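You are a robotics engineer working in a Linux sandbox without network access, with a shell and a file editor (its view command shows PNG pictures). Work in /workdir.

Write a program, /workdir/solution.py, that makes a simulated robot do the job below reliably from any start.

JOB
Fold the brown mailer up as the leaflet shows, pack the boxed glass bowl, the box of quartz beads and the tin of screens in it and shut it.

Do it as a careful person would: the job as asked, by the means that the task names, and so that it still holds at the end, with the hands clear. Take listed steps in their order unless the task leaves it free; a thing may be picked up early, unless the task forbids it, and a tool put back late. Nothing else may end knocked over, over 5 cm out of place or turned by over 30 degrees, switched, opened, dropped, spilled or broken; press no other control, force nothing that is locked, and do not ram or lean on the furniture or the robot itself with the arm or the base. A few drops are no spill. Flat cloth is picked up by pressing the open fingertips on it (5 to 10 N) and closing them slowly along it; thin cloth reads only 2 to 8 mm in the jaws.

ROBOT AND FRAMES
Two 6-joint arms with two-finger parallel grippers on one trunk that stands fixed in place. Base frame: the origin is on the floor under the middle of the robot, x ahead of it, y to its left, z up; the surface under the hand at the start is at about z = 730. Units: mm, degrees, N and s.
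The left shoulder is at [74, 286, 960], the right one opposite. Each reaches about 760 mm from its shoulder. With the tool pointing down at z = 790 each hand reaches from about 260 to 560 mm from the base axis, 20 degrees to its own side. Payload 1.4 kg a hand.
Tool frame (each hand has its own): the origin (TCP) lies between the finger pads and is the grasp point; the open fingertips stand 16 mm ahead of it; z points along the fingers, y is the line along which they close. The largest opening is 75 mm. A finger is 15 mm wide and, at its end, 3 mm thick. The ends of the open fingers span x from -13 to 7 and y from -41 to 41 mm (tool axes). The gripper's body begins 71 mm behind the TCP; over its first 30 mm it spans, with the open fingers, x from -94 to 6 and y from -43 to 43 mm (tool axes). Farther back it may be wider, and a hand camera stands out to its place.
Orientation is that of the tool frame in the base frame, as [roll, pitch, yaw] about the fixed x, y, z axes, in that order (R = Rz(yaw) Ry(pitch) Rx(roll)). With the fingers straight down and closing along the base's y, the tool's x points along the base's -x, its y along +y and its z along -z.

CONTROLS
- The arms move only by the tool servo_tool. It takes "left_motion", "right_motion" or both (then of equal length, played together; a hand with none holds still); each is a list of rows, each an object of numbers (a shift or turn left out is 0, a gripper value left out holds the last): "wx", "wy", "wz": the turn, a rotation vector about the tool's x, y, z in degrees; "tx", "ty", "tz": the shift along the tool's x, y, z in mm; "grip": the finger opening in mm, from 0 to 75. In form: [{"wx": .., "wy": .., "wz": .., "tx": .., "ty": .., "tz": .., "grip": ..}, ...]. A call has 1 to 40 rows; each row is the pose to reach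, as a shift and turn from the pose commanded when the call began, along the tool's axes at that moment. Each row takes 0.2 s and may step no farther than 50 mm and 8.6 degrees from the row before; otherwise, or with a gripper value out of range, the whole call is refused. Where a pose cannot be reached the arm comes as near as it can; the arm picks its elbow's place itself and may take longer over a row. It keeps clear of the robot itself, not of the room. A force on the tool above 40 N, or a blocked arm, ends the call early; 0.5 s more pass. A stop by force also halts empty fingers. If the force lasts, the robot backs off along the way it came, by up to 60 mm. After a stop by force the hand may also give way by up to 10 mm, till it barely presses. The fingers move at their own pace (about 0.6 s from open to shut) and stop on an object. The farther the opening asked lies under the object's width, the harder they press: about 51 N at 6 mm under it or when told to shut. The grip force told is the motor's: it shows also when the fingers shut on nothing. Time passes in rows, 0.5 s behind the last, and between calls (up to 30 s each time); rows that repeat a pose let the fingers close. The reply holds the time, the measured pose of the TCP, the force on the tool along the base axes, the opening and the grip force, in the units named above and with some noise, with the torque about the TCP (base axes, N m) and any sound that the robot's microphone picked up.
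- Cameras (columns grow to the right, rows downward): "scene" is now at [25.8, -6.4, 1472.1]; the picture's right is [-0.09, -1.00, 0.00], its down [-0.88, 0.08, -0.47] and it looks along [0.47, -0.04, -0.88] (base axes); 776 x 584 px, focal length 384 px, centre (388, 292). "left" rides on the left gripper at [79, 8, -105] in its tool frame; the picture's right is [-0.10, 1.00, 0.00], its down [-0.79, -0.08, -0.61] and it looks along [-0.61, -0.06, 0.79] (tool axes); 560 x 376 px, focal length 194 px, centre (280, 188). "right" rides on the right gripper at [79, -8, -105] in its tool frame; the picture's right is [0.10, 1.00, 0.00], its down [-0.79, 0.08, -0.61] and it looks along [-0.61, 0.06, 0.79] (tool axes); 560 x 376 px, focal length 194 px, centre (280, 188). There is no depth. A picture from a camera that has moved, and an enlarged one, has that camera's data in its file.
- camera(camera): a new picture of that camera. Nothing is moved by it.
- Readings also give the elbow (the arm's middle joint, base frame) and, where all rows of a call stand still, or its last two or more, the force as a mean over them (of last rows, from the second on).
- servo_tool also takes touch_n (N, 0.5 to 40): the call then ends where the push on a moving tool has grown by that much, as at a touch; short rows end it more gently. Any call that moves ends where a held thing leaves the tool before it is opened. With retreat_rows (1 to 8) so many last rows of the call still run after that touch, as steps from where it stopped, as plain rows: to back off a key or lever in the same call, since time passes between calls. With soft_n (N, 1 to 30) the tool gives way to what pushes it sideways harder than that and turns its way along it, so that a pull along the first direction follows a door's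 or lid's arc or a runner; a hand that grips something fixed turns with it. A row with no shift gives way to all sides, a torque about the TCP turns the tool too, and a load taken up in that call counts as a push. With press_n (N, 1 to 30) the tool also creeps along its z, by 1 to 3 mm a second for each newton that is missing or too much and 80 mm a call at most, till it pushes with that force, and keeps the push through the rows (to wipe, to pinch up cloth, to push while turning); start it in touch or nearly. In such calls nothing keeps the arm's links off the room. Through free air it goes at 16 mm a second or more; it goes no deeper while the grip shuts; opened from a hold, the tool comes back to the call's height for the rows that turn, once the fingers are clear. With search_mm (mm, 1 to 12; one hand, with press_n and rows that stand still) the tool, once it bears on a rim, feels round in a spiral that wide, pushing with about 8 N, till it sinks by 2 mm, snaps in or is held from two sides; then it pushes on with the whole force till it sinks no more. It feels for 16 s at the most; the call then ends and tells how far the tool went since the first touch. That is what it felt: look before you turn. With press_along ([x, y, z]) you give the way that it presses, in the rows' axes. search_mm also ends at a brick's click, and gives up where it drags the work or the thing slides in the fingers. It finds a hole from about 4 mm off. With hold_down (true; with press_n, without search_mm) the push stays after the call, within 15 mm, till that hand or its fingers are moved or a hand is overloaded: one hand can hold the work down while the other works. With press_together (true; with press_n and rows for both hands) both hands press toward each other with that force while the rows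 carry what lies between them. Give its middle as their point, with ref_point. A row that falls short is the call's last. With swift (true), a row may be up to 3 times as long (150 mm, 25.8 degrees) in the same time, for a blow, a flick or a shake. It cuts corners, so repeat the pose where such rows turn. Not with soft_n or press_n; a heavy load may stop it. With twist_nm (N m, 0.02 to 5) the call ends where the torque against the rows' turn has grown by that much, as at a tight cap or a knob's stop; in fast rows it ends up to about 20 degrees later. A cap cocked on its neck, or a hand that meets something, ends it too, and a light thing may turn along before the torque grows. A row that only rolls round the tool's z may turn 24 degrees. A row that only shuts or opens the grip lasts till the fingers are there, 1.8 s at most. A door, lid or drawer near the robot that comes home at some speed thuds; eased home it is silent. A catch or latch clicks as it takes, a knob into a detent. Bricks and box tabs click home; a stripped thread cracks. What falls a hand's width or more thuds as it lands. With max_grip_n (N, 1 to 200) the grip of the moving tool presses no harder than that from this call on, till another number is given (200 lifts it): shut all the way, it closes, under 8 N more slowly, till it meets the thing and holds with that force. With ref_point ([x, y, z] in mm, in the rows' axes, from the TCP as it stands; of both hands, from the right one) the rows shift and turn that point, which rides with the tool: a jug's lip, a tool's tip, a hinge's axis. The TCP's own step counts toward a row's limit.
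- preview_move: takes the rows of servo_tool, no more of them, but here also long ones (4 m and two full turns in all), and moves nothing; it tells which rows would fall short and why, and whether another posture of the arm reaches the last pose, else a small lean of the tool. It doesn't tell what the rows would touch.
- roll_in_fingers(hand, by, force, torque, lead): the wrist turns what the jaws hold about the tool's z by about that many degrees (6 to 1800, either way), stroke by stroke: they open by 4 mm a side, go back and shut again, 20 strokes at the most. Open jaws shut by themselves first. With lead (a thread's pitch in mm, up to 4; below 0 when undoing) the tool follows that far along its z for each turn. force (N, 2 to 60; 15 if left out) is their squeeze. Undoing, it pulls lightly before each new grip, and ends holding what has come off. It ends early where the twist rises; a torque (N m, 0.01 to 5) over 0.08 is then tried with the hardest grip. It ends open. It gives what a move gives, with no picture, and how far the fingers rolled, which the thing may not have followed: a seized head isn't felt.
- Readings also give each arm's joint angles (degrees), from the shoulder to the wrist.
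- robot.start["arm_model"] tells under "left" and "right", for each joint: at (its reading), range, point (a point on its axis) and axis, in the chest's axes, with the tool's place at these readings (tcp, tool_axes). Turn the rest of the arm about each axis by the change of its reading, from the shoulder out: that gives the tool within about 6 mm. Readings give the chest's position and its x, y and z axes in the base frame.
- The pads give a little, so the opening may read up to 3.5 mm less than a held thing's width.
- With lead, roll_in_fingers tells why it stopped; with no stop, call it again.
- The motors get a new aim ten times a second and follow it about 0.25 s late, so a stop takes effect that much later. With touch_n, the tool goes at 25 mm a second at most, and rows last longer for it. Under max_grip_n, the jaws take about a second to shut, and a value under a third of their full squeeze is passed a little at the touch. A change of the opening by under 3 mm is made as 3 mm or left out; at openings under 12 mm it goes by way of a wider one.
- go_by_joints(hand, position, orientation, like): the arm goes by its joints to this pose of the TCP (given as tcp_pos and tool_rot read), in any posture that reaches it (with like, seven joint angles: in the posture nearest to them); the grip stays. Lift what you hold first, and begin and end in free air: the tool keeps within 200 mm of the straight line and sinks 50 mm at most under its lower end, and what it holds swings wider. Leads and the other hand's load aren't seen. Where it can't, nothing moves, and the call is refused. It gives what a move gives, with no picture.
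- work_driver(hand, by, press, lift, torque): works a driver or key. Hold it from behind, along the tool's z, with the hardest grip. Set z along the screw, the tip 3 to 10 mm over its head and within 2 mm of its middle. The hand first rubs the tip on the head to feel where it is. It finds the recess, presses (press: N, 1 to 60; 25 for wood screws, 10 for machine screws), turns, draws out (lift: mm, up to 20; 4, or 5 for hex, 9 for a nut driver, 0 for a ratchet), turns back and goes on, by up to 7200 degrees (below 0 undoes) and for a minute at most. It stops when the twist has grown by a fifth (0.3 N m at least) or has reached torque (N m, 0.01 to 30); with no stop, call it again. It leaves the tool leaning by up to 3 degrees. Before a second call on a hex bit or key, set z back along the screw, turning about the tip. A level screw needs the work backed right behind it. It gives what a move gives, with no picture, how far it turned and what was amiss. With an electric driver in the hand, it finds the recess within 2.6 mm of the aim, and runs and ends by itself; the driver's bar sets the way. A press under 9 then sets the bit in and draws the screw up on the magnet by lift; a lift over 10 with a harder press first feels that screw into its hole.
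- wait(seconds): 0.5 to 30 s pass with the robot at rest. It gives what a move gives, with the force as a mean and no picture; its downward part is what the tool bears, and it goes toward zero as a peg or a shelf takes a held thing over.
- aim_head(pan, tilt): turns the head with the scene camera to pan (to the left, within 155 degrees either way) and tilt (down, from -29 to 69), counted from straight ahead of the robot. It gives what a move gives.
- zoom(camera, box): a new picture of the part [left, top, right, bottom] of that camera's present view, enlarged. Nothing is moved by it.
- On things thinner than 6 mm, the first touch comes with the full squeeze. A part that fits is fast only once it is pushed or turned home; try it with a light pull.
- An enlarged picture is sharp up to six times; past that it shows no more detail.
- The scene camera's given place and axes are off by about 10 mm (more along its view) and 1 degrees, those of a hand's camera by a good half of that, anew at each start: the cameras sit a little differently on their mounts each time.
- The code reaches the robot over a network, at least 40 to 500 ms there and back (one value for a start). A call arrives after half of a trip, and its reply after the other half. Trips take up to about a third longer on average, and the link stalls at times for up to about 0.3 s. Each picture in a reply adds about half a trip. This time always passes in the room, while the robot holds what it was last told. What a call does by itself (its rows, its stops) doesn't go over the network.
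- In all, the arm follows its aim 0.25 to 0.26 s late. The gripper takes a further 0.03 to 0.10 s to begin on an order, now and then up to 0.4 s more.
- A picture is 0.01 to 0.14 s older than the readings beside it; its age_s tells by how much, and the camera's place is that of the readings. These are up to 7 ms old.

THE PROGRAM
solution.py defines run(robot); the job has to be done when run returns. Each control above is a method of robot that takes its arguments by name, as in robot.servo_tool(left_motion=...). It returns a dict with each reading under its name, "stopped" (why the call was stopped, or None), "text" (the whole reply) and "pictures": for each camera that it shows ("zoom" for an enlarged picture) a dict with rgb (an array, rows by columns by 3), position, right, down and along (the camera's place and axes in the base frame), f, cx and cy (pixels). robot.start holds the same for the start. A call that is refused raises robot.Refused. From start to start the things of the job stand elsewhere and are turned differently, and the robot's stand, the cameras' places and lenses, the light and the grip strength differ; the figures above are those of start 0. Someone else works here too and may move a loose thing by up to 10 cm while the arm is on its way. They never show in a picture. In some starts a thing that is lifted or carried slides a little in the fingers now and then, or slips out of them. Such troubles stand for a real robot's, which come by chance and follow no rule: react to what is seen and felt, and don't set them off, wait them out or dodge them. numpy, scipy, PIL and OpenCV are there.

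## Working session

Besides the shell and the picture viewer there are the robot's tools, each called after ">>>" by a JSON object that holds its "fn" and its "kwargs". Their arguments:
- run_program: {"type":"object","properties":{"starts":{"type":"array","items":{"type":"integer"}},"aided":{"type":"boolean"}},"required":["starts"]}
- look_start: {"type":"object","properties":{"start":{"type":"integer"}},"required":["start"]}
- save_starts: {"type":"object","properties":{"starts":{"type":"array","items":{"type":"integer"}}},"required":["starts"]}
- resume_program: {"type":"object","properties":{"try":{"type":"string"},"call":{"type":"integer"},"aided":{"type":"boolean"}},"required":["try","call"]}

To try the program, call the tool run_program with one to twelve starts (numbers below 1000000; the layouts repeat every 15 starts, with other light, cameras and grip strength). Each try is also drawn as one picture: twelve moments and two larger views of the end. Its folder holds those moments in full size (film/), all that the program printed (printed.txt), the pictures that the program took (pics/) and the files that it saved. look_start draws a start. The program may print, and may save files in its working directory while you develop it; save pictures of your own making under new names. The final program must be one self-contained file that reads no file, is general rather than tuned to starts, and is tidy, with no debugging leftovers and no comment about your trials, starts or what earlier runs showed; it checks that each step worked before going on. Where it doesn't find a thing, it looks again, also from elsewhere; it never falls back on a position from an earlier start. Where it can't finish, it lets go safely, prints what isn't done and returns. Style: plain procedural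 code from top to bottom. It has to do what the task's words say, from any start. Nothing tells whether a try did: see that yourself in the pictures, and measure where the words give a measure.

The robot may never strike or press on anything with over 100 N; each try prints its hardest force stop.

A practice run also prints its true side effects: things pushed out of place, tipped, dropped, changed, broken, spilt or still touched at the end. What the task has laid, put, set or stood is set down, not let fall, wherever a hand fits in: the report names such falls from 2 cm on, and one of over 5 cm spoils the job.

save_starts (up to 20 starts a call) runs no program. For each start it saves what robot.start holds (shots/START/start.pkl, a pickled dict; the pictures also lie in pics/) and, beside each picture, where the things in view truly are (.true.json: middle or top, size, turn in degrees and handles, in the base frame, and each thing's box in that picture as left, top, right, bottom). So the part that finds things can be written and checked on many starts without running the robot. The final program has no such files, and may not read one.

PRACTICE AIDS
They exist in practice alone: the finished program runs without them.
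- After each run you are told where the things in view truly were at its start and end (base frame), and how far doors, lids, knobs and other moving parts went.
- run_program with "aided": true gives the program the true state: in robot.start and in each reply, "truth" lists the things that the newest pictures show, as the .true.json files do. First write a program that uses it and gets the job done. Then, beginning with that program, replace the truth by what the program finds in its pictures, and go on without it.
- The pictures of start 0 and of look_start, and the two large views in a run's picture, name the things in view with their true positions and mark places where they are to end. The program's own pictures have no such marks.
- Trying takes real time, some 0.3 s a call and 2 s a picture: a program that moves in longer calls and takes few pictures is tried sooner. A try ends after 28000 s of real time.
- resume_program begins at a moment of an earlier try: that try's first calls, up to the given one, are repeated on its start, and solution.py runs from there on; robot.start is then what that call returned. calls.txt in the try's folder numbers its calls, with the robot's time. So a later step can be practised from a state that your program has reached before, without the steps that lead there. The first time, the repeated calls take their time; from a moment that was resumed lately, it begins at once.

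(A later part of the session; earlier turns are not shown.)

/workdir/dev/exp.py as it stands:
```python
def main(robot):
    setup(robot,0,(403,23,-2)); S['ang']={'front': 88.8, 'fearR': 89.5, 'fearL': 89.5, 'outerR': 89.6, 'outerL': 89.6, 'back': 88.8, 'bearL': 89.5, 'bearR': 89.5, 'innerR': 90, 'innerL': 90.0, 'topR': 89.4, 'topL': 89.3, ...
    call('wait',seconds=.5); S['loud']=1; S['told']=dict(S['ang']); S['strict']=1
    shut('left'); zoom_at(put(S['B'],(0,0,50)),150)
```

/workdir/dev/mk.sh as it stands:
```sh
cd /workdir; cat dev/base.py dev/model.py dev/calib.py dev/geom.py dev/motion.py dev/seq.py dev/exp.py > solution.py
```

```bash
    go('left', pushing(lid_grip(93, 0), 0, 0, -6), step=6)
    S.angles['back'] = 90
    lift_off('right', hold, 17)
    go('right', shifted(hold, (-25, -60, 127)))
    roll_side_wall('right')
    seat_side_wall('right')
    press_side_wall('right')
    leave_lid(90)


def close_left_side():
    """The right hand holds the mailer by its finished side meanwhile."""
    above = shifted(wall_grip('right', 30), (-15, 0, 70))
    travel('right', above)
    go('right', wall_grip('right', 30, 4))
    go('right', *[wall_grip('right', 0, 4)] * 3)
    go('right', pushing(wall_grip('right', 0, 4), 0, 0, -8), step=5)
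    roll_side_wall('left')
    seat_side_wall('left')
    press_side_wall('left')
    go('right', *[wall_grip('right', 30, 4)] * 4, above)


# ---------------------------------------------------------------------------------------------- packing

Grip = namedtuple('Grip', 'turn tilt size')  # turn: of the hand's lean from the item's length; size: between the jaws


def item_pose(place, grip, height, width):
    """The right hand over an item's place, `height` above where it takes it from the table."""
    x, y, yaw = place_of(inverse(S.box) @ on_table(*place))
    return pose(lean(yaw + grip.turn, grip.tilt, yaw + grip.turn), (x, y, 13 + height), width, tip=vec(0, 0, 8))


def opening_for(grip):
    return min(75, grip.size + 26)


def room_at_item(name, place, grip, tree):
    p = item_pose(place, grip, 0, opening_for(grip))
    joints = [ideal_joints('right', shifted(p, (0, 0, rise)), S.box) for rise in (0, 60)]
    room = spare_room('right', joints[0], p.width, tree, present_balls('left')) + (12, 40, 12, 0, 0, 0)
    return min(*room, *[joint_room(q) - 4 for q in joints], (p.width - grip.size) / 2)


def best_grip(name):
    item, tree = ITEMS[name], obstacle_tree(name)
    turns = range(0, 360, 30 if item.length == item.width else 90)
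    grips = [Grip(turn, tilt, item.length if turn % 180 else item.width) for turn in turns for tilt in (22, 30, 40, 50)]
    return max(grips, key=lambda grip: min(room_at_item(name, S.items[name], grip, tree), 9) - grip.tilt / 4)


def in_mailer(name):
    corners = put(inverse(S.box) @ on_table(*S.items[name]), np.insert(item_outline(name), 2, 0, axis=1))
    return (np.abs(corners[:, :2]) < (62, 84)).all()


def pick_up(name):
    """Takes an item with the right hand, after a last look at it from that hand."""
    place = find_item(name)
    for _ in range(3):
        grip = best_grip(name)
        travel('right', item_pose(place, grip, 80 if in_mailer(name) else 55, opening_for(grip)))
        seen = item_in(hand_view('right'), name, place)
        if seen is not None and np.linalg.norm((seen - place)[:2]) < 9:
            place = S.items[name] = vec(*(seen + place)[:2] / 2, place[2])
            break
        stand_by('right')
        place = find_item(name)
    else:
        raise Trouble(f'the {name} is not where it was seen')
    low = CARD * in_mailer(name)
    rim = item_pose(place, grip, low + ITEMS[name].height - 13, opening_for(grip))
    go('right', shifted(rim, (0, 0, 14)), rim, rim, step=12)
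    if miss_of('right', rim)[2] > 4.5:
        raise Trouble(f'the fingers came down on the {name}')
    go('right', item_pose(place, grip, low, opening_for(grip)), step=6)
    go('right', *[item_pose(place, grip, low, 0)] * 2, max_grip_n=25)
    if jaws('right') < 10:
        raise Trouble(f'the right hand missed the {name}')
    S.carried = name
    go('right', item_pose(place, grip, 85 if low else 28, 0), step=12)
    return grip


def check_carried():
    if jaws('right') < 10:
        name, S.carried = S.carried, None
        S.items[name] = vec(*(S.box @ tool_now('right'))[:2, 3], 0)
        raise Trouble(f'the {name} slipped out')


def put_down(place, grip, floor, height):
    """Carries the held item over a place at `height`, and sets it down on a floor that high."""
    check_carried()
    travel('right', item_pose(place, grip, height, 0))
    check_carried()
    go('right', item_pose(place, grip, floor + 12, 0), item_pose(place, grip, floor + 1, 0), step=9)
    go('right', item_pose(place, grip, floor - 1, 0))
    check_carried()
    width = min(75, jaws('right') + 10)
    go('right', *[item_pose(place, grip, floor, width)] * 3, max_grip_n=200)
    S.items[S.carried], S.carried = place, None
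    go('right', item_pose(place, grip, floor + 26, width), item_pose(place, grip, max(height, 55), width), step=14)


def in_the_way(place):
    """Whether an item there would meet the mailer or the right hand during the folding."""
    return place[1] > S.working_place[1] - 355


def set_aside(name):
    grip = pick_up(name)
    tree = obstacle_tree(name)
    spots = [vec(x, y, 180 - grip.turn) for x in range(260, 561, 15) for y in range(-500, -150, 10)]
    spots = [spot for spot in spots if not in_the_way(spot + (0, 12, 0)) and depth_in(S.table, [spot])[0] > 42
             and leaflet_gap([(*spot[:2], TABLE)])[0] > 55]
    if not spots:
        put_down(S.items[name], grip, 0, 28)
        raise Trouble(f'there is no room to set the {name} aside')

    def cost(spot):
        nearest = min([np.linalg.norm((spot - place)[:2]) for other, place in S.items.items() if other != name] + [110])
        return np.linalg.norm((spot - S.items[name])[:2]) / 4 + abs(spot[0] - 390) / 4 - 3 * nearest

    spots = sorted(spots, key=cost)[:40]
    put_down(max(spots, key=lambda spot: min(room_at_item(name, spot, grip, tree), 5)), grip, 0, 28)


def pack(name):
    """The boxes go in with their length from front to back, and the tin between them."""
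    item, grip = ITEMS[name], pick_up(name)
    berth = item.berth
    if item.length == item.width:
        edges = [put(inverse(S.box), item_dots(other, S.items[other]))[:, 1]
                 for other in ITEMS if other != name and in_mailer(other)]
        berth = np.mean([y[np.abs(y).argmin()] for y in edges]) if len(edges) == 2 else berth
    lengthwise = grip.turn % 180 or item.length == item.width
    berth += 4 * np.sign(berth) * (grip.size > item.width)
    place = place_of(S.box @ rigid(rotation((0, 0, (-90 if lengthwise else 180) - grip.turn)), (-3, berth, 0)))
    put_down(place, grip, CARD, 88)


# ---------------------------------------------------------------------------------------------- the lid

def fold_wing(hand):
    """Twists a wing past square, then slides the open jaws over wing and lid to fold it nearly flat."""
    s, name = SIDE[hand], f'{hand} wing'

    def grip(a, width=0):
        return astride(fold({**S.angles, name: a})[name], (200, s * 116), s * 45, s, width)

    def pinch(y, width, behind):
        return astride(fold(S.angles)['lid'], (189, s * y), s * 68, s, width, off=width / 2 - behind - CARD / 2)

    take_tuck(OTHER[hand])
    start = S.angles[name]
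    if start < 58:
        travel(hand, drawn_back(grip(start, 40), 62))
        go(hand, grip(start, 40))
        go(hand, *[grip(start)] * 3)
        check_grip(hand, 'wing')
        go(hand, *map(grip, np.linspace(start, 120, 13)[1:]))
        wait(4)
        go(hand, *map(grip, (108, 95, 82, 70)), *[grip(70, 24)] * 3, drawn_back(grip(70, 24), 65))
        S.angles[name] = 70
    travel(hand, pinch(135, 52, 9))
    go(hand, pinch(105, 52, 9))
    go(hand, *[pushing(pinch(*stop), 0, -s * 3, 0)
               for stop in ((85, 48, 8), (72, 41, 6), (62, 33, 4), (50, 27, 2), (37, 27, 2))], step=5)
    wait(10)
    go(hand, pinch(40, 36, 3), pinch(46, 48, 5), pinch(54, 60, 7), *[pinch(62, 75, 9)] * 2, step=8)
    go(hand, pinch(135, 75, 9), step=15)
    S.angles[name] = 90
    leave_tuck(OTHER[hand], S.angles['tuck'])


def fold_tuck():
    def steady(width):
        return pose(lean(180, 42, 180), (-18, -94.7, 42), width)

    take_tuck('left')
    travel('right', shifted(steady(30), (-50, 0, 60)))
    go('right', steady(30))
    go('right', *[steady(0)] * 3, pushing(steady(0), 0, 0, -5))
    go('left', *[pushing(tuck_grip('left', a, 0), 2, 0, 0) for a in np.linspace(S.angles['tuck'], 84, 15)[1:]])
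    wait(9)
    go('left', *[tuck_grip('left', a, 0) for a in (75, 65, 55)])
    leave_tuck('left', 55)
    S.angles['tuck'] = 48
    go('right', *[steady(30)] * 3, shifted(steady(30), (-50, 0, 60)))


def shut_lid():
    """Pinches lid and tuck flap to a V, leads the flap in behind the front wall and presses the lid home."""
    lid, tuck = S.angles['lid'], S.angles['tuck']

    def jaw_line(roll):
        return vec(cosd(roll), 0, -sind(roll))

    def pinch(lid, tuck, wider=0):
        angles, roll = {**S.angles, 'lid': lid, 'tuck': tuck}, ramp(lid, 30, 0, 72, -30)
        on_tuck, on_lid = on_panel('tuck', angles, (284, 20)), on_panel('lid', angles, (204, 20))
        normal = fold(angles)['lid'][:3, 2]
        width = min(75, (on_lid - on_tuck) @ normal / (jaw_line(roll) @ normal) + wider)
        R = rotation((0, roll, 0)) @ lean(90, ramp(lid, 10, 30, 55, 12), 90)
        return pose(R, on_tuck + jaw_line(roll) * width / 2, width, tip=vec(4, 0, 16))

    def press(lid, roll, width, force=4):
        R = rotation((0, roll, 0)) @ lean(90, 12, 90)
        return pose(R, on_panel('lid', {**S.angles, 'lid': lid}, (196, 20)), width, -force * UP,
                    vec(4, 0, 16) + R.T @ jaw_line(roll) * width / 2)

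    travel('left', shifted(pinch(lid, tuck, 16), (0, 0, 30)))
    go('left', shifted(pinch(lid, tuck, 12), (0, 0, 3)), step=8)
    stops = [(lid, a) for a in np.linspace(tuck, 112, 10)[1:]]
    stops += [(a, ramp(a, 45, 112, 58, 114)) for a in np.linspace(lid, 72, 18)[1:]]
    go('left', *[pushing(pinch(a, b, ramp(b, 50, 12, 110, 0)), 0, 0, ramp(a, 24, -5, 45, -3)) for a, b in stops], step=5)
    S.angles.update(lid=40, tuck=70)
    if miss_of('left', pinch(72, 114))[2] > 14:
        raise Trouble('the lid does not go down')
    go('left', *[press(72 + 4 * t, 20 * t - 30, ramp(t, 0, pinch(72, 114).width, 1, 75)) for t in np.linspace(0, 1, 9)],
       press(80, -3, 75), press(85, 5, 75), press(90, 5, 75), press(91, 5, 75, 10), step=4)
    wait(14)
    go('left', press(90, 5, 75, 0), shifted(press(90, 5, 75), (0, 0, 70)))
    S.angles.update(lid=90, tuck=90)


E
sed -i 's/R\[2 - 1, 1\]/R[1, 1]/' 70_steps.py
sed -i "s/Item(62, 38, 24, -47)/Item(62, 38, 24, -47)/; s/Item(50, 36, 18, 47)/Item(50, 36, 18, 48)/" 20_mailer.py
cat > 80_run.py <<'E'
# ---------------------------------------------------------------------------------------------- the job

class Unfinished(Exception):
    """A step could not be done."""


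def begin(robot):
    S.robot, S.reply = robot, robot.start
    S.aim, S.aim_exact = {}, {}
    S.error = {hand: np.zeros(18) for hand in HANDS}
    S.views = {hand: [] for hand in HANDS}
    S.start_view = {hand: hand_picture(hand, robot.start['pictures'][hand]) for hand in HANDS}
    S.angles = {name: 0 for name in PANELS if name != 'floor'}
    S.loose, S.items, S.carried = set(), {}, None
    for hand in HANDS:
        take_reading_as_aim(hand)


def let_go():
    """Sets down what is carried, opens the jaws and draws both hands back."""
    for hand in HANDS:
        try:
            here = Pose(tool_now(hand), 0, TIP, None)
            if S.carried and hand == 'right' and jaws(hand) > 10:
                here = shifted(here, (0, 0, 8 - put(here.frame, TIP)[2]))
                go(hand, here, step=8)
            if put(here.frame, TIP)[2] < 290 and np.linalg.norm(here.frame[:2, 3]) < 320 or S.carried:
                here = here._replace(width=min(75, jaws(hand) + 24 * (jaws(hand) > .8)))
                go(hand, here, here, here, shifted(drawn_back(here, 40), (0, 0, 15)), step=10, max_grip_n=200)
        except Trouble as trouble:
            print(f'While letting go: {trouble}')
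    S.carried = None


def achieve(what, act, done, guesses=(), tries=3, hands=()):
    """Does a step and looks at the result, until `done` holds; after the last try `done` may be lenient."""
    for left in reversed(range(tries)):
        try:
            act()
        except Trouble as trouble:
            print(f'While trying to {what}: {trouble}')
            let_go()
        try:
            stand_by()
            look(guesses, hands)
            if done(left == 0):
                return
        except Trouble as trouble:
            print(f'After trying to {what}: {trouble}')
    raise Unfinished(what)


def keep_at(goal):
    if not lies_at(goal):
        achieve('move the mailer', lambda: move_mailer(goal), lambda last: last or lies_at(goal), tries=2)


def get_ready():
    """Finds everything, learns the arms' errors, and makes room for the folding."""
    survey()
    view = table_view()
    S.items = {name: place for name in ITEMS if (place := item_in(view, name)) is not None}
    calibrate(6)
    S.working_place = working_place(115)
    for name in sorted(ITEMS, key=lambda name: -find_item(name)[1]):
        if in_the_way(S.items[name]):
            achieve(f'set the {name} aside', lambda: set_aside(name), lambda last: not in_the_way(find_item(name)) or last)
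    look()
    if prising_room(place_of(S.box)) < 0:
        achieve('slide the blank within reach', slide_blank, lambda last: prising_room(place_of(S.box)) > -4 * last, tries=6)
    calibrate(5)


def fold_walls():
    S.loose.add('back')
    achieve('raise the back wall', raise_back_wall, lambda last: S.angles['back'] > 70,
            angles_between('back', 0, 90), tries=5)
    S.loose.add('front')
    achieve('crease the front wall', lambda: break_front_crease(S.working_place), lambda last: S.angles['front'] > 9,
            angles_between('front', 0, 40))
    keep_at(S.working_place)
    S.loose |= {'left front ear', 'right front ear'}
    achieve('raise the front wall', raise_front_wall, lambda last: S.angles['front'] > (72 if last else 81),
            angles_between('front', 0, 95))


def fold_all_ears():
    for hand in ('right', 'left'):
        ears = [f'{hand} front ear', f'{hand} back ear']
        keep_at(S.working_place)
        S.loose |= set(ears)
        achieve(f'fold the {hand} ears in', lambda: fold_ears(hand), lambda last: min(map(S.angles.get, ears)) > 66 - 8 * last,
                [guess for ear in ears for guess in angles_between(ear, -30, 110)])


def fold_side_walls():
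    for hand in HANDS:
        name = f'{hand} outer'
        keep_at(S.working_place)
        S.loose.add(name)
        achieve(f'crease the {hand} side wall', lambda: break_side_crease(hand), lambda last: S.angles[name] > 9,
                angles_between(name, 0, 30))
    for hand, act in (('right', close_right_side), ('left', close_left_side)):
        keep_at(S.working_place)
        guesses = [side_angles(hand, outer, roll) for outer in (16, *range(40, 91, 10)) for roll in range(0, 181, 20)]
        achieve(f'lock the {hand} side wall', act, lambda last: roll_of(hand) > 160 and S.angles[f'{hand} outer'] > 82, guesses)
        S.angles.update({**side_angles(hand, 89.5, 180), f'{hand} front ear': 89.5, f'{hand} back ear': 89.5})
        S.loose = {name for name in S.loose if not name.startswith(hand)}
    S.angles.update(front=89, back=89)
    S.loose = set()


def pack_items():
    keep_at(working_place(10))
    for name in ITEMS:
        achieve(f'pack the {name}', lambda: pack(name), lambda last: find_item(name) is not None and in_mailer(name), tries=4)


def close_mailer():
    keep_at(working_place(10))
    for hand in HANDS:
        name = f'{hand} wing'
        S.loose.add(name)
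        achieve(f'fold the {hand} wing', lambda: fold_wing(hand), lambda last: S.angles[name] > (78 if last else 86),
                angles_between(name, 0, 110))
    S.loose |= {'tuck', 'lid'}
    achieve('fold the tuck flap', fold_tuck, lambda last: S.angles['tuck'] > 38, angles_between('tuck', 0, 70))
    guesses = [{'lid': lid, 'tuck': tuck} for lid in range(0, 91, 6) for tuck in (50, 70, 90)]
    achieve('shut the lid', shut_lid, lambda last: S.angles['lid'] > 85, guesses, hands=HANDS)


def run(robot):
    begin(robot)
    try:
        get_ready()
        fold_walls()
        fold_all_ears()
        fold_side_walls()
        pack_items()
        close_mailer()
        print('The mailer is folded, packed and shut.')
    except Unfinished as step:
        print(f'Not done: could not {step}, nor do what follows it.')
    except Trouble as trouble:
        print(f'Not done: {trouble}.')
        let_go()


E
sh mk.sh; wc -l ../solution.py; python3 --version
```

```text
1867 ../solution.py
Python 3.13.15
```

```bash
cd /workdir; ls; wc -l src/*; cat src/mk.sh
```

```text
__pycache__
dev
pics
runs
shots
solution.py
src
start0
  118 src/10_base.py
  110 src/20_mailer.py
  123 src/30_arm.py
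  246 src/40_motion.py
  186 src/50_survey.py
  132 src/55_calib.py
  190 src/60_look.py
  616 src/70_steps.py
  148 src/80_run.py
   54 src/90_dev.py
   18 src/95_exp.py
    8 src/lib.py
    5 src/mk.sh
 1954 total
#!/bin/sh
# mk.sh dev -> with dev hooks; mk.sh -> final program
cd /workdir/src
if [ "$1" = dev ]; then cat [1-8]*.py 9*.py > ../solution.py; else cat [1-8]*.py | python3 -c "import sys; print(sys.stdin.read().rstrip())" > ../solution.py; fi
python3 -m py_compile ../solution.py
```

```bash
cd /workdir; cat src/10_base.py src/20_mailer.py src/30_arm.py
```

```text
"""Folds the brown mailer, packs the three things in it and shuts it.

Units are mm, degrees, N and s. Hand poses are given in the box frame: its origin lies on the table under
the middle of the mailer's floor, X points to the lid, Y to the left and Z up.
"""
import functools
import itertools
from collections import namedtuple
from types import SimpleNamespace

import cv2
import numpy as np
from scipy.ndimage import map_coordinates
from scipy.optimize import least_squares
from scipy.sparse.csgraph import dijkstra
from scipy.spatial import cKDTree
from scipy.spatial.distance import cdist
from scipy.spatial.transform import Rotation

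HANDS = ('left', 'right')
SIDE = {'left': 1, 'right': -1}
OTHER = {'left': 'right', 'right': 'left'}
TABLE = 730.0

S = SimpleNamespace()  # what the robot knows at the moment; filled by begin()


class Trouble(Exception):
    """A step went otherwise than planned."""


# ---------------------------------------------------------------------------------------------- geometry

def vec(*values):
    return np.array(values, float)


def unit(v):
    return np.asarray(v, float) / np.linalg.norm(v)


def sind(angle):
    return np.sin(np.radians(angle))


def cosd(angle):
    return np.cos(np.radians(angle))


def cross(a, b):
    return vec(a[1] * b[2] - a[2] * b[1], a[2] * b[0] - a[0] * b[2], a[0] * b[1] - a[1] * b[0])


def heading(angle):
    return vec(cosd(angle), sind(angle), 0)


def wrap(angle, period=360):
    return (angle + period / 2) % period - period / 2


def ramp(t, *pairs):
    """Piecewise linear function of t through the points t0, value0, t1, value1, ..."""
    return np.interp(t, pairs[0::2], pairs[1::2])


def rotation(vector):
    return cv2.Rodrigues(np.radians(np.asarray(vector, float)))[0]


def rotation_vector(R):
    return Rotation.from_matrix(R).as_rotvec(degrees=True)


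def axes_from(z, x):
    z = unit(z)
    x = unit(x - z * (x @ z))
    return np.array([x, cross(z, x), z]).T


def rigid(R=np.eye(3), shift=(0, 0, 0)):
    T = np.eye(4)
    T[:3, :3], T[:3, 3] = R, shift
    return T


def inverse(T):
    return rigid(T[:3, :3].T, -T[:3, :3].T @ T[:3, 3])


def put(T, points):
    return np.asarray(points, float) @ T[:3, :3].T + T[:3, 3]


def turn_about(point, vector):
    R = rotation(vector)
    return rigid(R, point - R @ point)


def nudge(change, about=(0, 0, 0)):
    """The motion given by three shifts and three turns about a point."""
    return rigid(shift=change[:3]) @ turn_about(vec(*about), change[3:6])


def on_table(x, y, yaw):
    return rigid(rotation((0, 0, yaw)), (x, y, TABLE))


def place_of(T):
    return vec(T[0, 3], T[1, 3], np.degrees(np.arctan2(T[1, 0], T[0, 0])))


def depth_in(polygon, points):
    """How far each point lies inside a polygon; negative outside."""
    polygon = np.float32(polygon)
    return np.array([cv2.pointPolygonTest(polygon, (float(p[0]), float(p[1])), True) for p in points])


# ---------------------------------------------------------------------------------------------- the mailer

CARD = 3.0
Panel = namedtuple('Panel', 'parent hinge outward outline')
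Item = namedtuple('Item', 'length width height berth')
ITEMS = {'boxed glass bowl': Item(62, 38, 24, -47),
         'box of quartz beads': Item(50, 36, 18, 48),
         'tin of screens': Item(44, 44, 17, 1)}


def make_panels():
    """The flat blank. Each panel hangs on its parent by a crease; its angle is 0 when flat and 90 when folded."""
    def whole(half):
        return half + [(x, -y) for x, y in half[::-1]]

    panels = {
        'floor': Panel(None, None, None, whole([(-61.5, 98), (61.5, 98)])),
        'front': Panel('floor', (-61.5, 0), (-1, 0),
                       whole([(-113.5, 0), (-116.6, 7.4), (-124.3, 10.9), (-124.3, 95), (-61.5, 95)])),
        'back': Panel('floor', (61.5, 0), (1, 0), whole([(61.5, 95), (124.5, 95)])),
        'lid': Panel('back', (124.5, 0), (1, 0), whole([(124.5, 87.4), (244, 87.4)])),
        'tuck': Panel('lid', (244, 0), (1, 0),
                      whole([(244, 82.5), (280.2, 82), (289, 80.6), (295.1, 76.2), (300, 69), (301.9, 60.4)]))}
    ear = [(122, 95), (120.3, 127), (106.5, 152), (68.5, 152), (64.8, 148.2), (64.8, 95)]
    wing = [(127, 87.4), (130.4, 100.6), (139.7, 113.5), (157.1, 128.5), (178.2, 140.8), (218.3, 140.8), (236.7, 87.4)]
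    for side, s in SIDE.items():
        for name, parent, outline in (
                ('front ear', 'front', [(-x, y) for x, y in ear]),
                ('back ear', 'back', ear),
                ('outer', 'floor', [(-62.7, 98), (-62.7, 161.5), (62.7, 161.5), (62.7, 98)]),
                ('top', side + ' outer', [(-58.8, 161.5), (-58.5, 168.3), (58.5, 168.3), (58.8, 161.5)]),
                ('inner', side + ' top', [(-58.5, 168.3), (-55.6, 228.5), (55.6, 228.5), (58.5, 168.3)]),
                ('wing', 'lid', wing)):
            panels[f'{side} {name}'] = Panel(parent, (0, s * outline[0][1]), (0, s), [(x, s * y) for x, y in outline])
    return panels


PANELS = make_panels()
SLOTS = [[(a * 19.7, b * 89.4), (a * 19.7, b * 94), (a * 44.8, b * 94), (a * 44.8, b * 89.4)]
         for a in (1, -1) for b in (1, -1)]


def fold(angles):
    """For each panel, the motion that takes it from the flat blank to its place at these crease angles."""
    frames = {'floor': np.eye(4)}
    for name, (parent, hinge, outward, _) in PANELS.items():
        if parent:
            turn = vec(outward[1], -outward[0], 0) * angles.get(name, 0)
            frames[name] = frames[parent] @ turn_about(vec(*hinge, CARD / 2), turn)
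    return frames


def on_panel(name, angles, point, off=0):
    """Where a point of the flat blank gets to, `off` away from the panel's outer face."""
    return put(fold(angles)[name], (*point, -off))


def border(polygon, step):
    """Points along a polygon and the outward normals there."""
    points, normals = [], []
    for a, b in zip(np.array(polygon, float), np.roll(polygon, -1, axis=0)):
        if np.linalg.norm(b - a) < 5:
            continue
        normal = unit((b[1] - a[1], a[0] - b[0]))
        normal *= -np.sign(depth_in(polygon, [(a + b) / 2 + normal * .3])[0])
        count = max(1, int(np.linalg.norm(b - a) / step))
        points += [a + (b - a) * (i + .5) / count for i in range(count)]
        normals += [normal] * count
    return np.array(points), np.array(normals)


def depth_in_blank(points):
    return np.max([depth_in(panel.outline, points) for panel in PANELS.values()], axis=0)


def blank_outline():
    """The flat blank's edges against the mat: points on its upper face, and normals."""
    points, normals = map(np.vstack, zip(*[border(panel.outline, 4) for panel in PANELS.values()]))
    free = (depth_in_blank(points + normals * .6) < 0) & (depth_in_blank(points + normals * 4.2) < 0)
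    for slot in SLOTS:
        p, n = border(slot, 4)
        points, normals, free = np.r_[points, p], np.r_[normals, -n], np.r_[free, np.ones(len(p), bool)]
    return np.insert(points[free], 2, CARD, axis=1), np.insert(normals[free], 2, 0, axis=1)


def dots_in(polygon, step=5):
    low, high = np.min(polygon, axis=0), np.max(polygon, axis=0)
    grid = np.mgrid[low[0]:high[0]:step, low[1]:high[1]:step].reshape(2, -1).T
    return np.r_[grid[depth_in(polygon, grid) > 1], border(polygon, step)[0]]


OUTLINE, OUTLINE_NORMALS = blank_outline()
PANEL_DOTS = {name: np.insert(dots_in(panel.outline), 2, CARD / 2, axis=1) for name, panel in PANELS.items()}


def mailer_dots(box, angles):
    return np.vstack([put(box @ T, PANEL_DOTS[name]) for name, T in fold(angles).items()])


def item_outline(name):
    item = ITEMS[name]
    if item.length == item.width:
        return np.array([heading(a)[:2] * item.length / 2 for a in range(0, 360, 15)])
    return np.array([(1, 1), (-1, 1), (-1, -1), (1, -1)]) * (item.length / 2, item.width / 2)


def item_dots(name, place):
    return put(on_table(*place), np.insert(dots_in(item_outline(name), 8), 2, ITEMS[name].height, axis=1))


# ---------------------------------------------------------------------------------------------- the arms

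UP = vec(0, 0, 1)
TIP = vec(0, 0, 16)
ARM_BASE = {'left': vec(60, 300, 960), 'right': vec(60, -300, 960)}
UPPER_ARM, FOREARM, FOREARM_BEND = 264, np.hypot(245, 60), np.degrees(np.arctan2(60, 245))
JOINT_LOW, JOINT_HIGH = vec(-140, -88, 26, -88, -88, -118), vec(140, 118, 175, 88, 88, 118)
UNREAD_GIVE = vec(0, .03, .06, .36, 1.15, 0)  # degrees per N m that the joint readings miss
GIVE = np.degrees(1 / vec(270, 300, 300, 18, 14.4, 10.8)) + UNREAD_GIVE
Arm = namedtuple('Arm', 'tool axes pivots')


def joints_of(hand, T):
    """The six joint angles that put the tool at T; the elbow angle drops under its limit where T is too far."""
    x, z = T[:3, 0], T[:3, 2]
    wrist = T[:3, 3] - 166.3 * z - 44 * x - ARM_BASE[hand]
    swing = np.degrees(np.arctan2(wrist[1], wrist[0]))
    out, across = heading(swing), heading(swing + 90)
    link = unit(z - across * (z @ across))
    rise = cross(link, across)
    span = wrist - 74 * link - 20 * out
    distance = np.linalg.norm(span)
    bend = np.arccos(np.clip((distance ** 2 - UPPER_ARM ** 2 - FOREARM ** 2) / (2 * UPPER_ARM * FOREARM), -1, 1))
    shoulder = np.degrees(np.arctan2(span @ out, span[2])
                          - np.arctan2(FOREARM * np.sin(bend), UPPER_ARM + FOREARM * np.cos(bend)))
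    elbow = np.degrees(bend) + FOREARM_BEND - max(0, distance - UPPER_ARM - FOREARM) / 2
    pitch = wrap(np.degrees(np.arctan2(link @ out, link[2])) - shoulder - max(elbow, FOREARM_BEND))
    return vec(swing, shoulder, elbow, pitch, np.degrees(np.arcsin(z @ across)),
               np.degrees(np.arctan2(-x @ cross(z, rise), -x @ rise)))


def arm_at(hand, q):
    """The tool's pose and the joints' axes at these joint angles."""
    out, across = heading(q[0]), heading(q[0] + 90)
    upper, fore, link = (sind(a) * out + cosd(a) * UP for a in (q[1], q[1] + q[2] - FOREARM_BEND, sum(q[1:4])))
    shoulder = ARM_BASE[hand] + 20 * out
    elbow = shoulder + UPPER_ARM * upper
    knuckle = elbow + FOREARM * fore
    wrist = knuckle + 74 * link
    rise = cross(link, across)
    z = cosd(q[4]) * link + sind(q[4]) * across
    x = -cosd(q[5]) * rise - sind(q[5]) * cross(z, rise)
    return Arm(rigid(np.array([x, cross(z, x), z]).T, wrist + 166.3 * z + 44 * x),
               np.array([UP, across, across, across, rise, z]),
               np.array([ARM_BASE[hand], shoulder, elbow, knuckle, wrist, wrist]))


def joint_room(q):
    return np.minimum(q - JOINT_LOW, JOINT_HIGH - q).min()


def torques(arm, point, force):
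    return (np.cross(point - arm.pivots, force) * arm.axes).sum(axis=1) / 1000


def sag(arm):
    """How far the wrist's joints hang beyond their readings under the hand's weight."""
    return UNREAD_GIVE * (torques(arm, put(arm.tool, (-36, 0, -96)), -6.87 * UP)
                          + torques(arm, arm.pivots[4], -3.92 * UP) * (1, 1, 1, 1, 0, 0)
                          + torques(arm, arm.pivots[3:5].mean(axis=0), -4.61 * UP) * (1, 1, 1, 1, 0, 0)
                          + torques(arm, arm.pivots[2:4].mean(axis=0), -9.61 * UP) * (1, 1, 1, 0, 0, 0)
                          + torques(arm, arm.pivots[1:3].mean(axis=0), -14.4 * UP) * (1, 1, 0, 0, 0, 0))


def true_arm(hand, q):
    """Where the arm truly is when its joints read q. S.error holds joint, base and camera mount offsets."""
    error = S.error[hand]
    arm = arm_at(hand, q + error[:6] + sag(arm_at(hand, q)))
    base = nudge(error[6:12], ARM_BASE[hand])
    return Arm(base @ arm.tool, arm.axes, put(base, arm.pivots))


def read_joints(hand):
    R = Rotation.from_euler('xyz', S.reply[hand + '_tool_rot'], degrees=True).as_matrix()
    return joints_of(hand, rigid(R, S.reply[hand + '_tcp_pos']))


def jaws(hand):
    return S.reply[hand + '_width']


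@functools.lru_cache(None)
def hand_balls(hand, width):
    """Balls (x, y, z, radius) that fill the fingers, the gripper's body and the camera, in the tool frame."""
    balls = []
    for z in (14, 10, 6, 1, -4, -10, -17, -25, -33, -42, -52, -62):
        thick = ramp(z, -60, 27, -12, 7, 16, 2.6)
        r = min(thick / 2, 7)
        heel = ramp(z, -55, -94, -40, -55, 16, -6)
        for x in np.linspace(heel + r, 7 - r, int((7 - heel) / max(r * 1.6, 4)) + 2):
            balls += [(x, s * (width / 2 + y), z, r) for s in (1, -1) for y in {r, thick - r}]
    balls += [(x, y, -79, 9) for x in np.linspace(-86, -2, 7) for y in np.linspace(-35, 35, 6)]
    balls += [(-44, 0, z, 31) for z in (-110, -130, -150)] + [(-88, 0, -93, 9)]
    balls += [(x, 0, -122, 6) for x in range(-10, 80, 10)]
    balls += [(83 + x, 8 * SIDE[hand] + y, -115, 14) for x in (-7, 7) for y in (-9, 9)]
    return np.array(balls)


def arm_balls(hand, arm, width):
    """Balls that fill the hand, wrist and forearm, in the base frame."""
    balls = hand_balls(hand, round(width))
    elbow, knuckle, wrist = arm.pivots[2:5]
    link, rise = unit(wrist - knuckle), arm.axes[4]
    return np.r_[np.c_[put(arm.tool, balls[:, :3]), balls[:, 3]],
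                 [(*(knuckle + link * (102 * t - 27) + rise * (10 + 61 * t)), 32) for t in np.linspace(0, 1, 5)],
                 [(*(knuckle + 52 * link), 41)],
                 [(*p, 30) for p in np.linspace(knuckle, elbow, 9)]]


def upper_arm_balls(arm):
    base, shoulder, elbow = arm.pivots[:3]
    return np.array([(*p, 45) for p in np.linspace(shoulder, elbow, 7)] + [(*(base - 40 * UP), 55)])


def present_balls(hand):
    arm = true_arm(hand, read_joints(hand))
    return np.r_[arm_balls(hand, arm, jaws(hand)), upper_arm_balls(arm)]


def gap_between(balls, others):
    return (cdist(balls[:, :3], others[:, :3]) - balls[:, 3:] - others[:, 3]).min()
```

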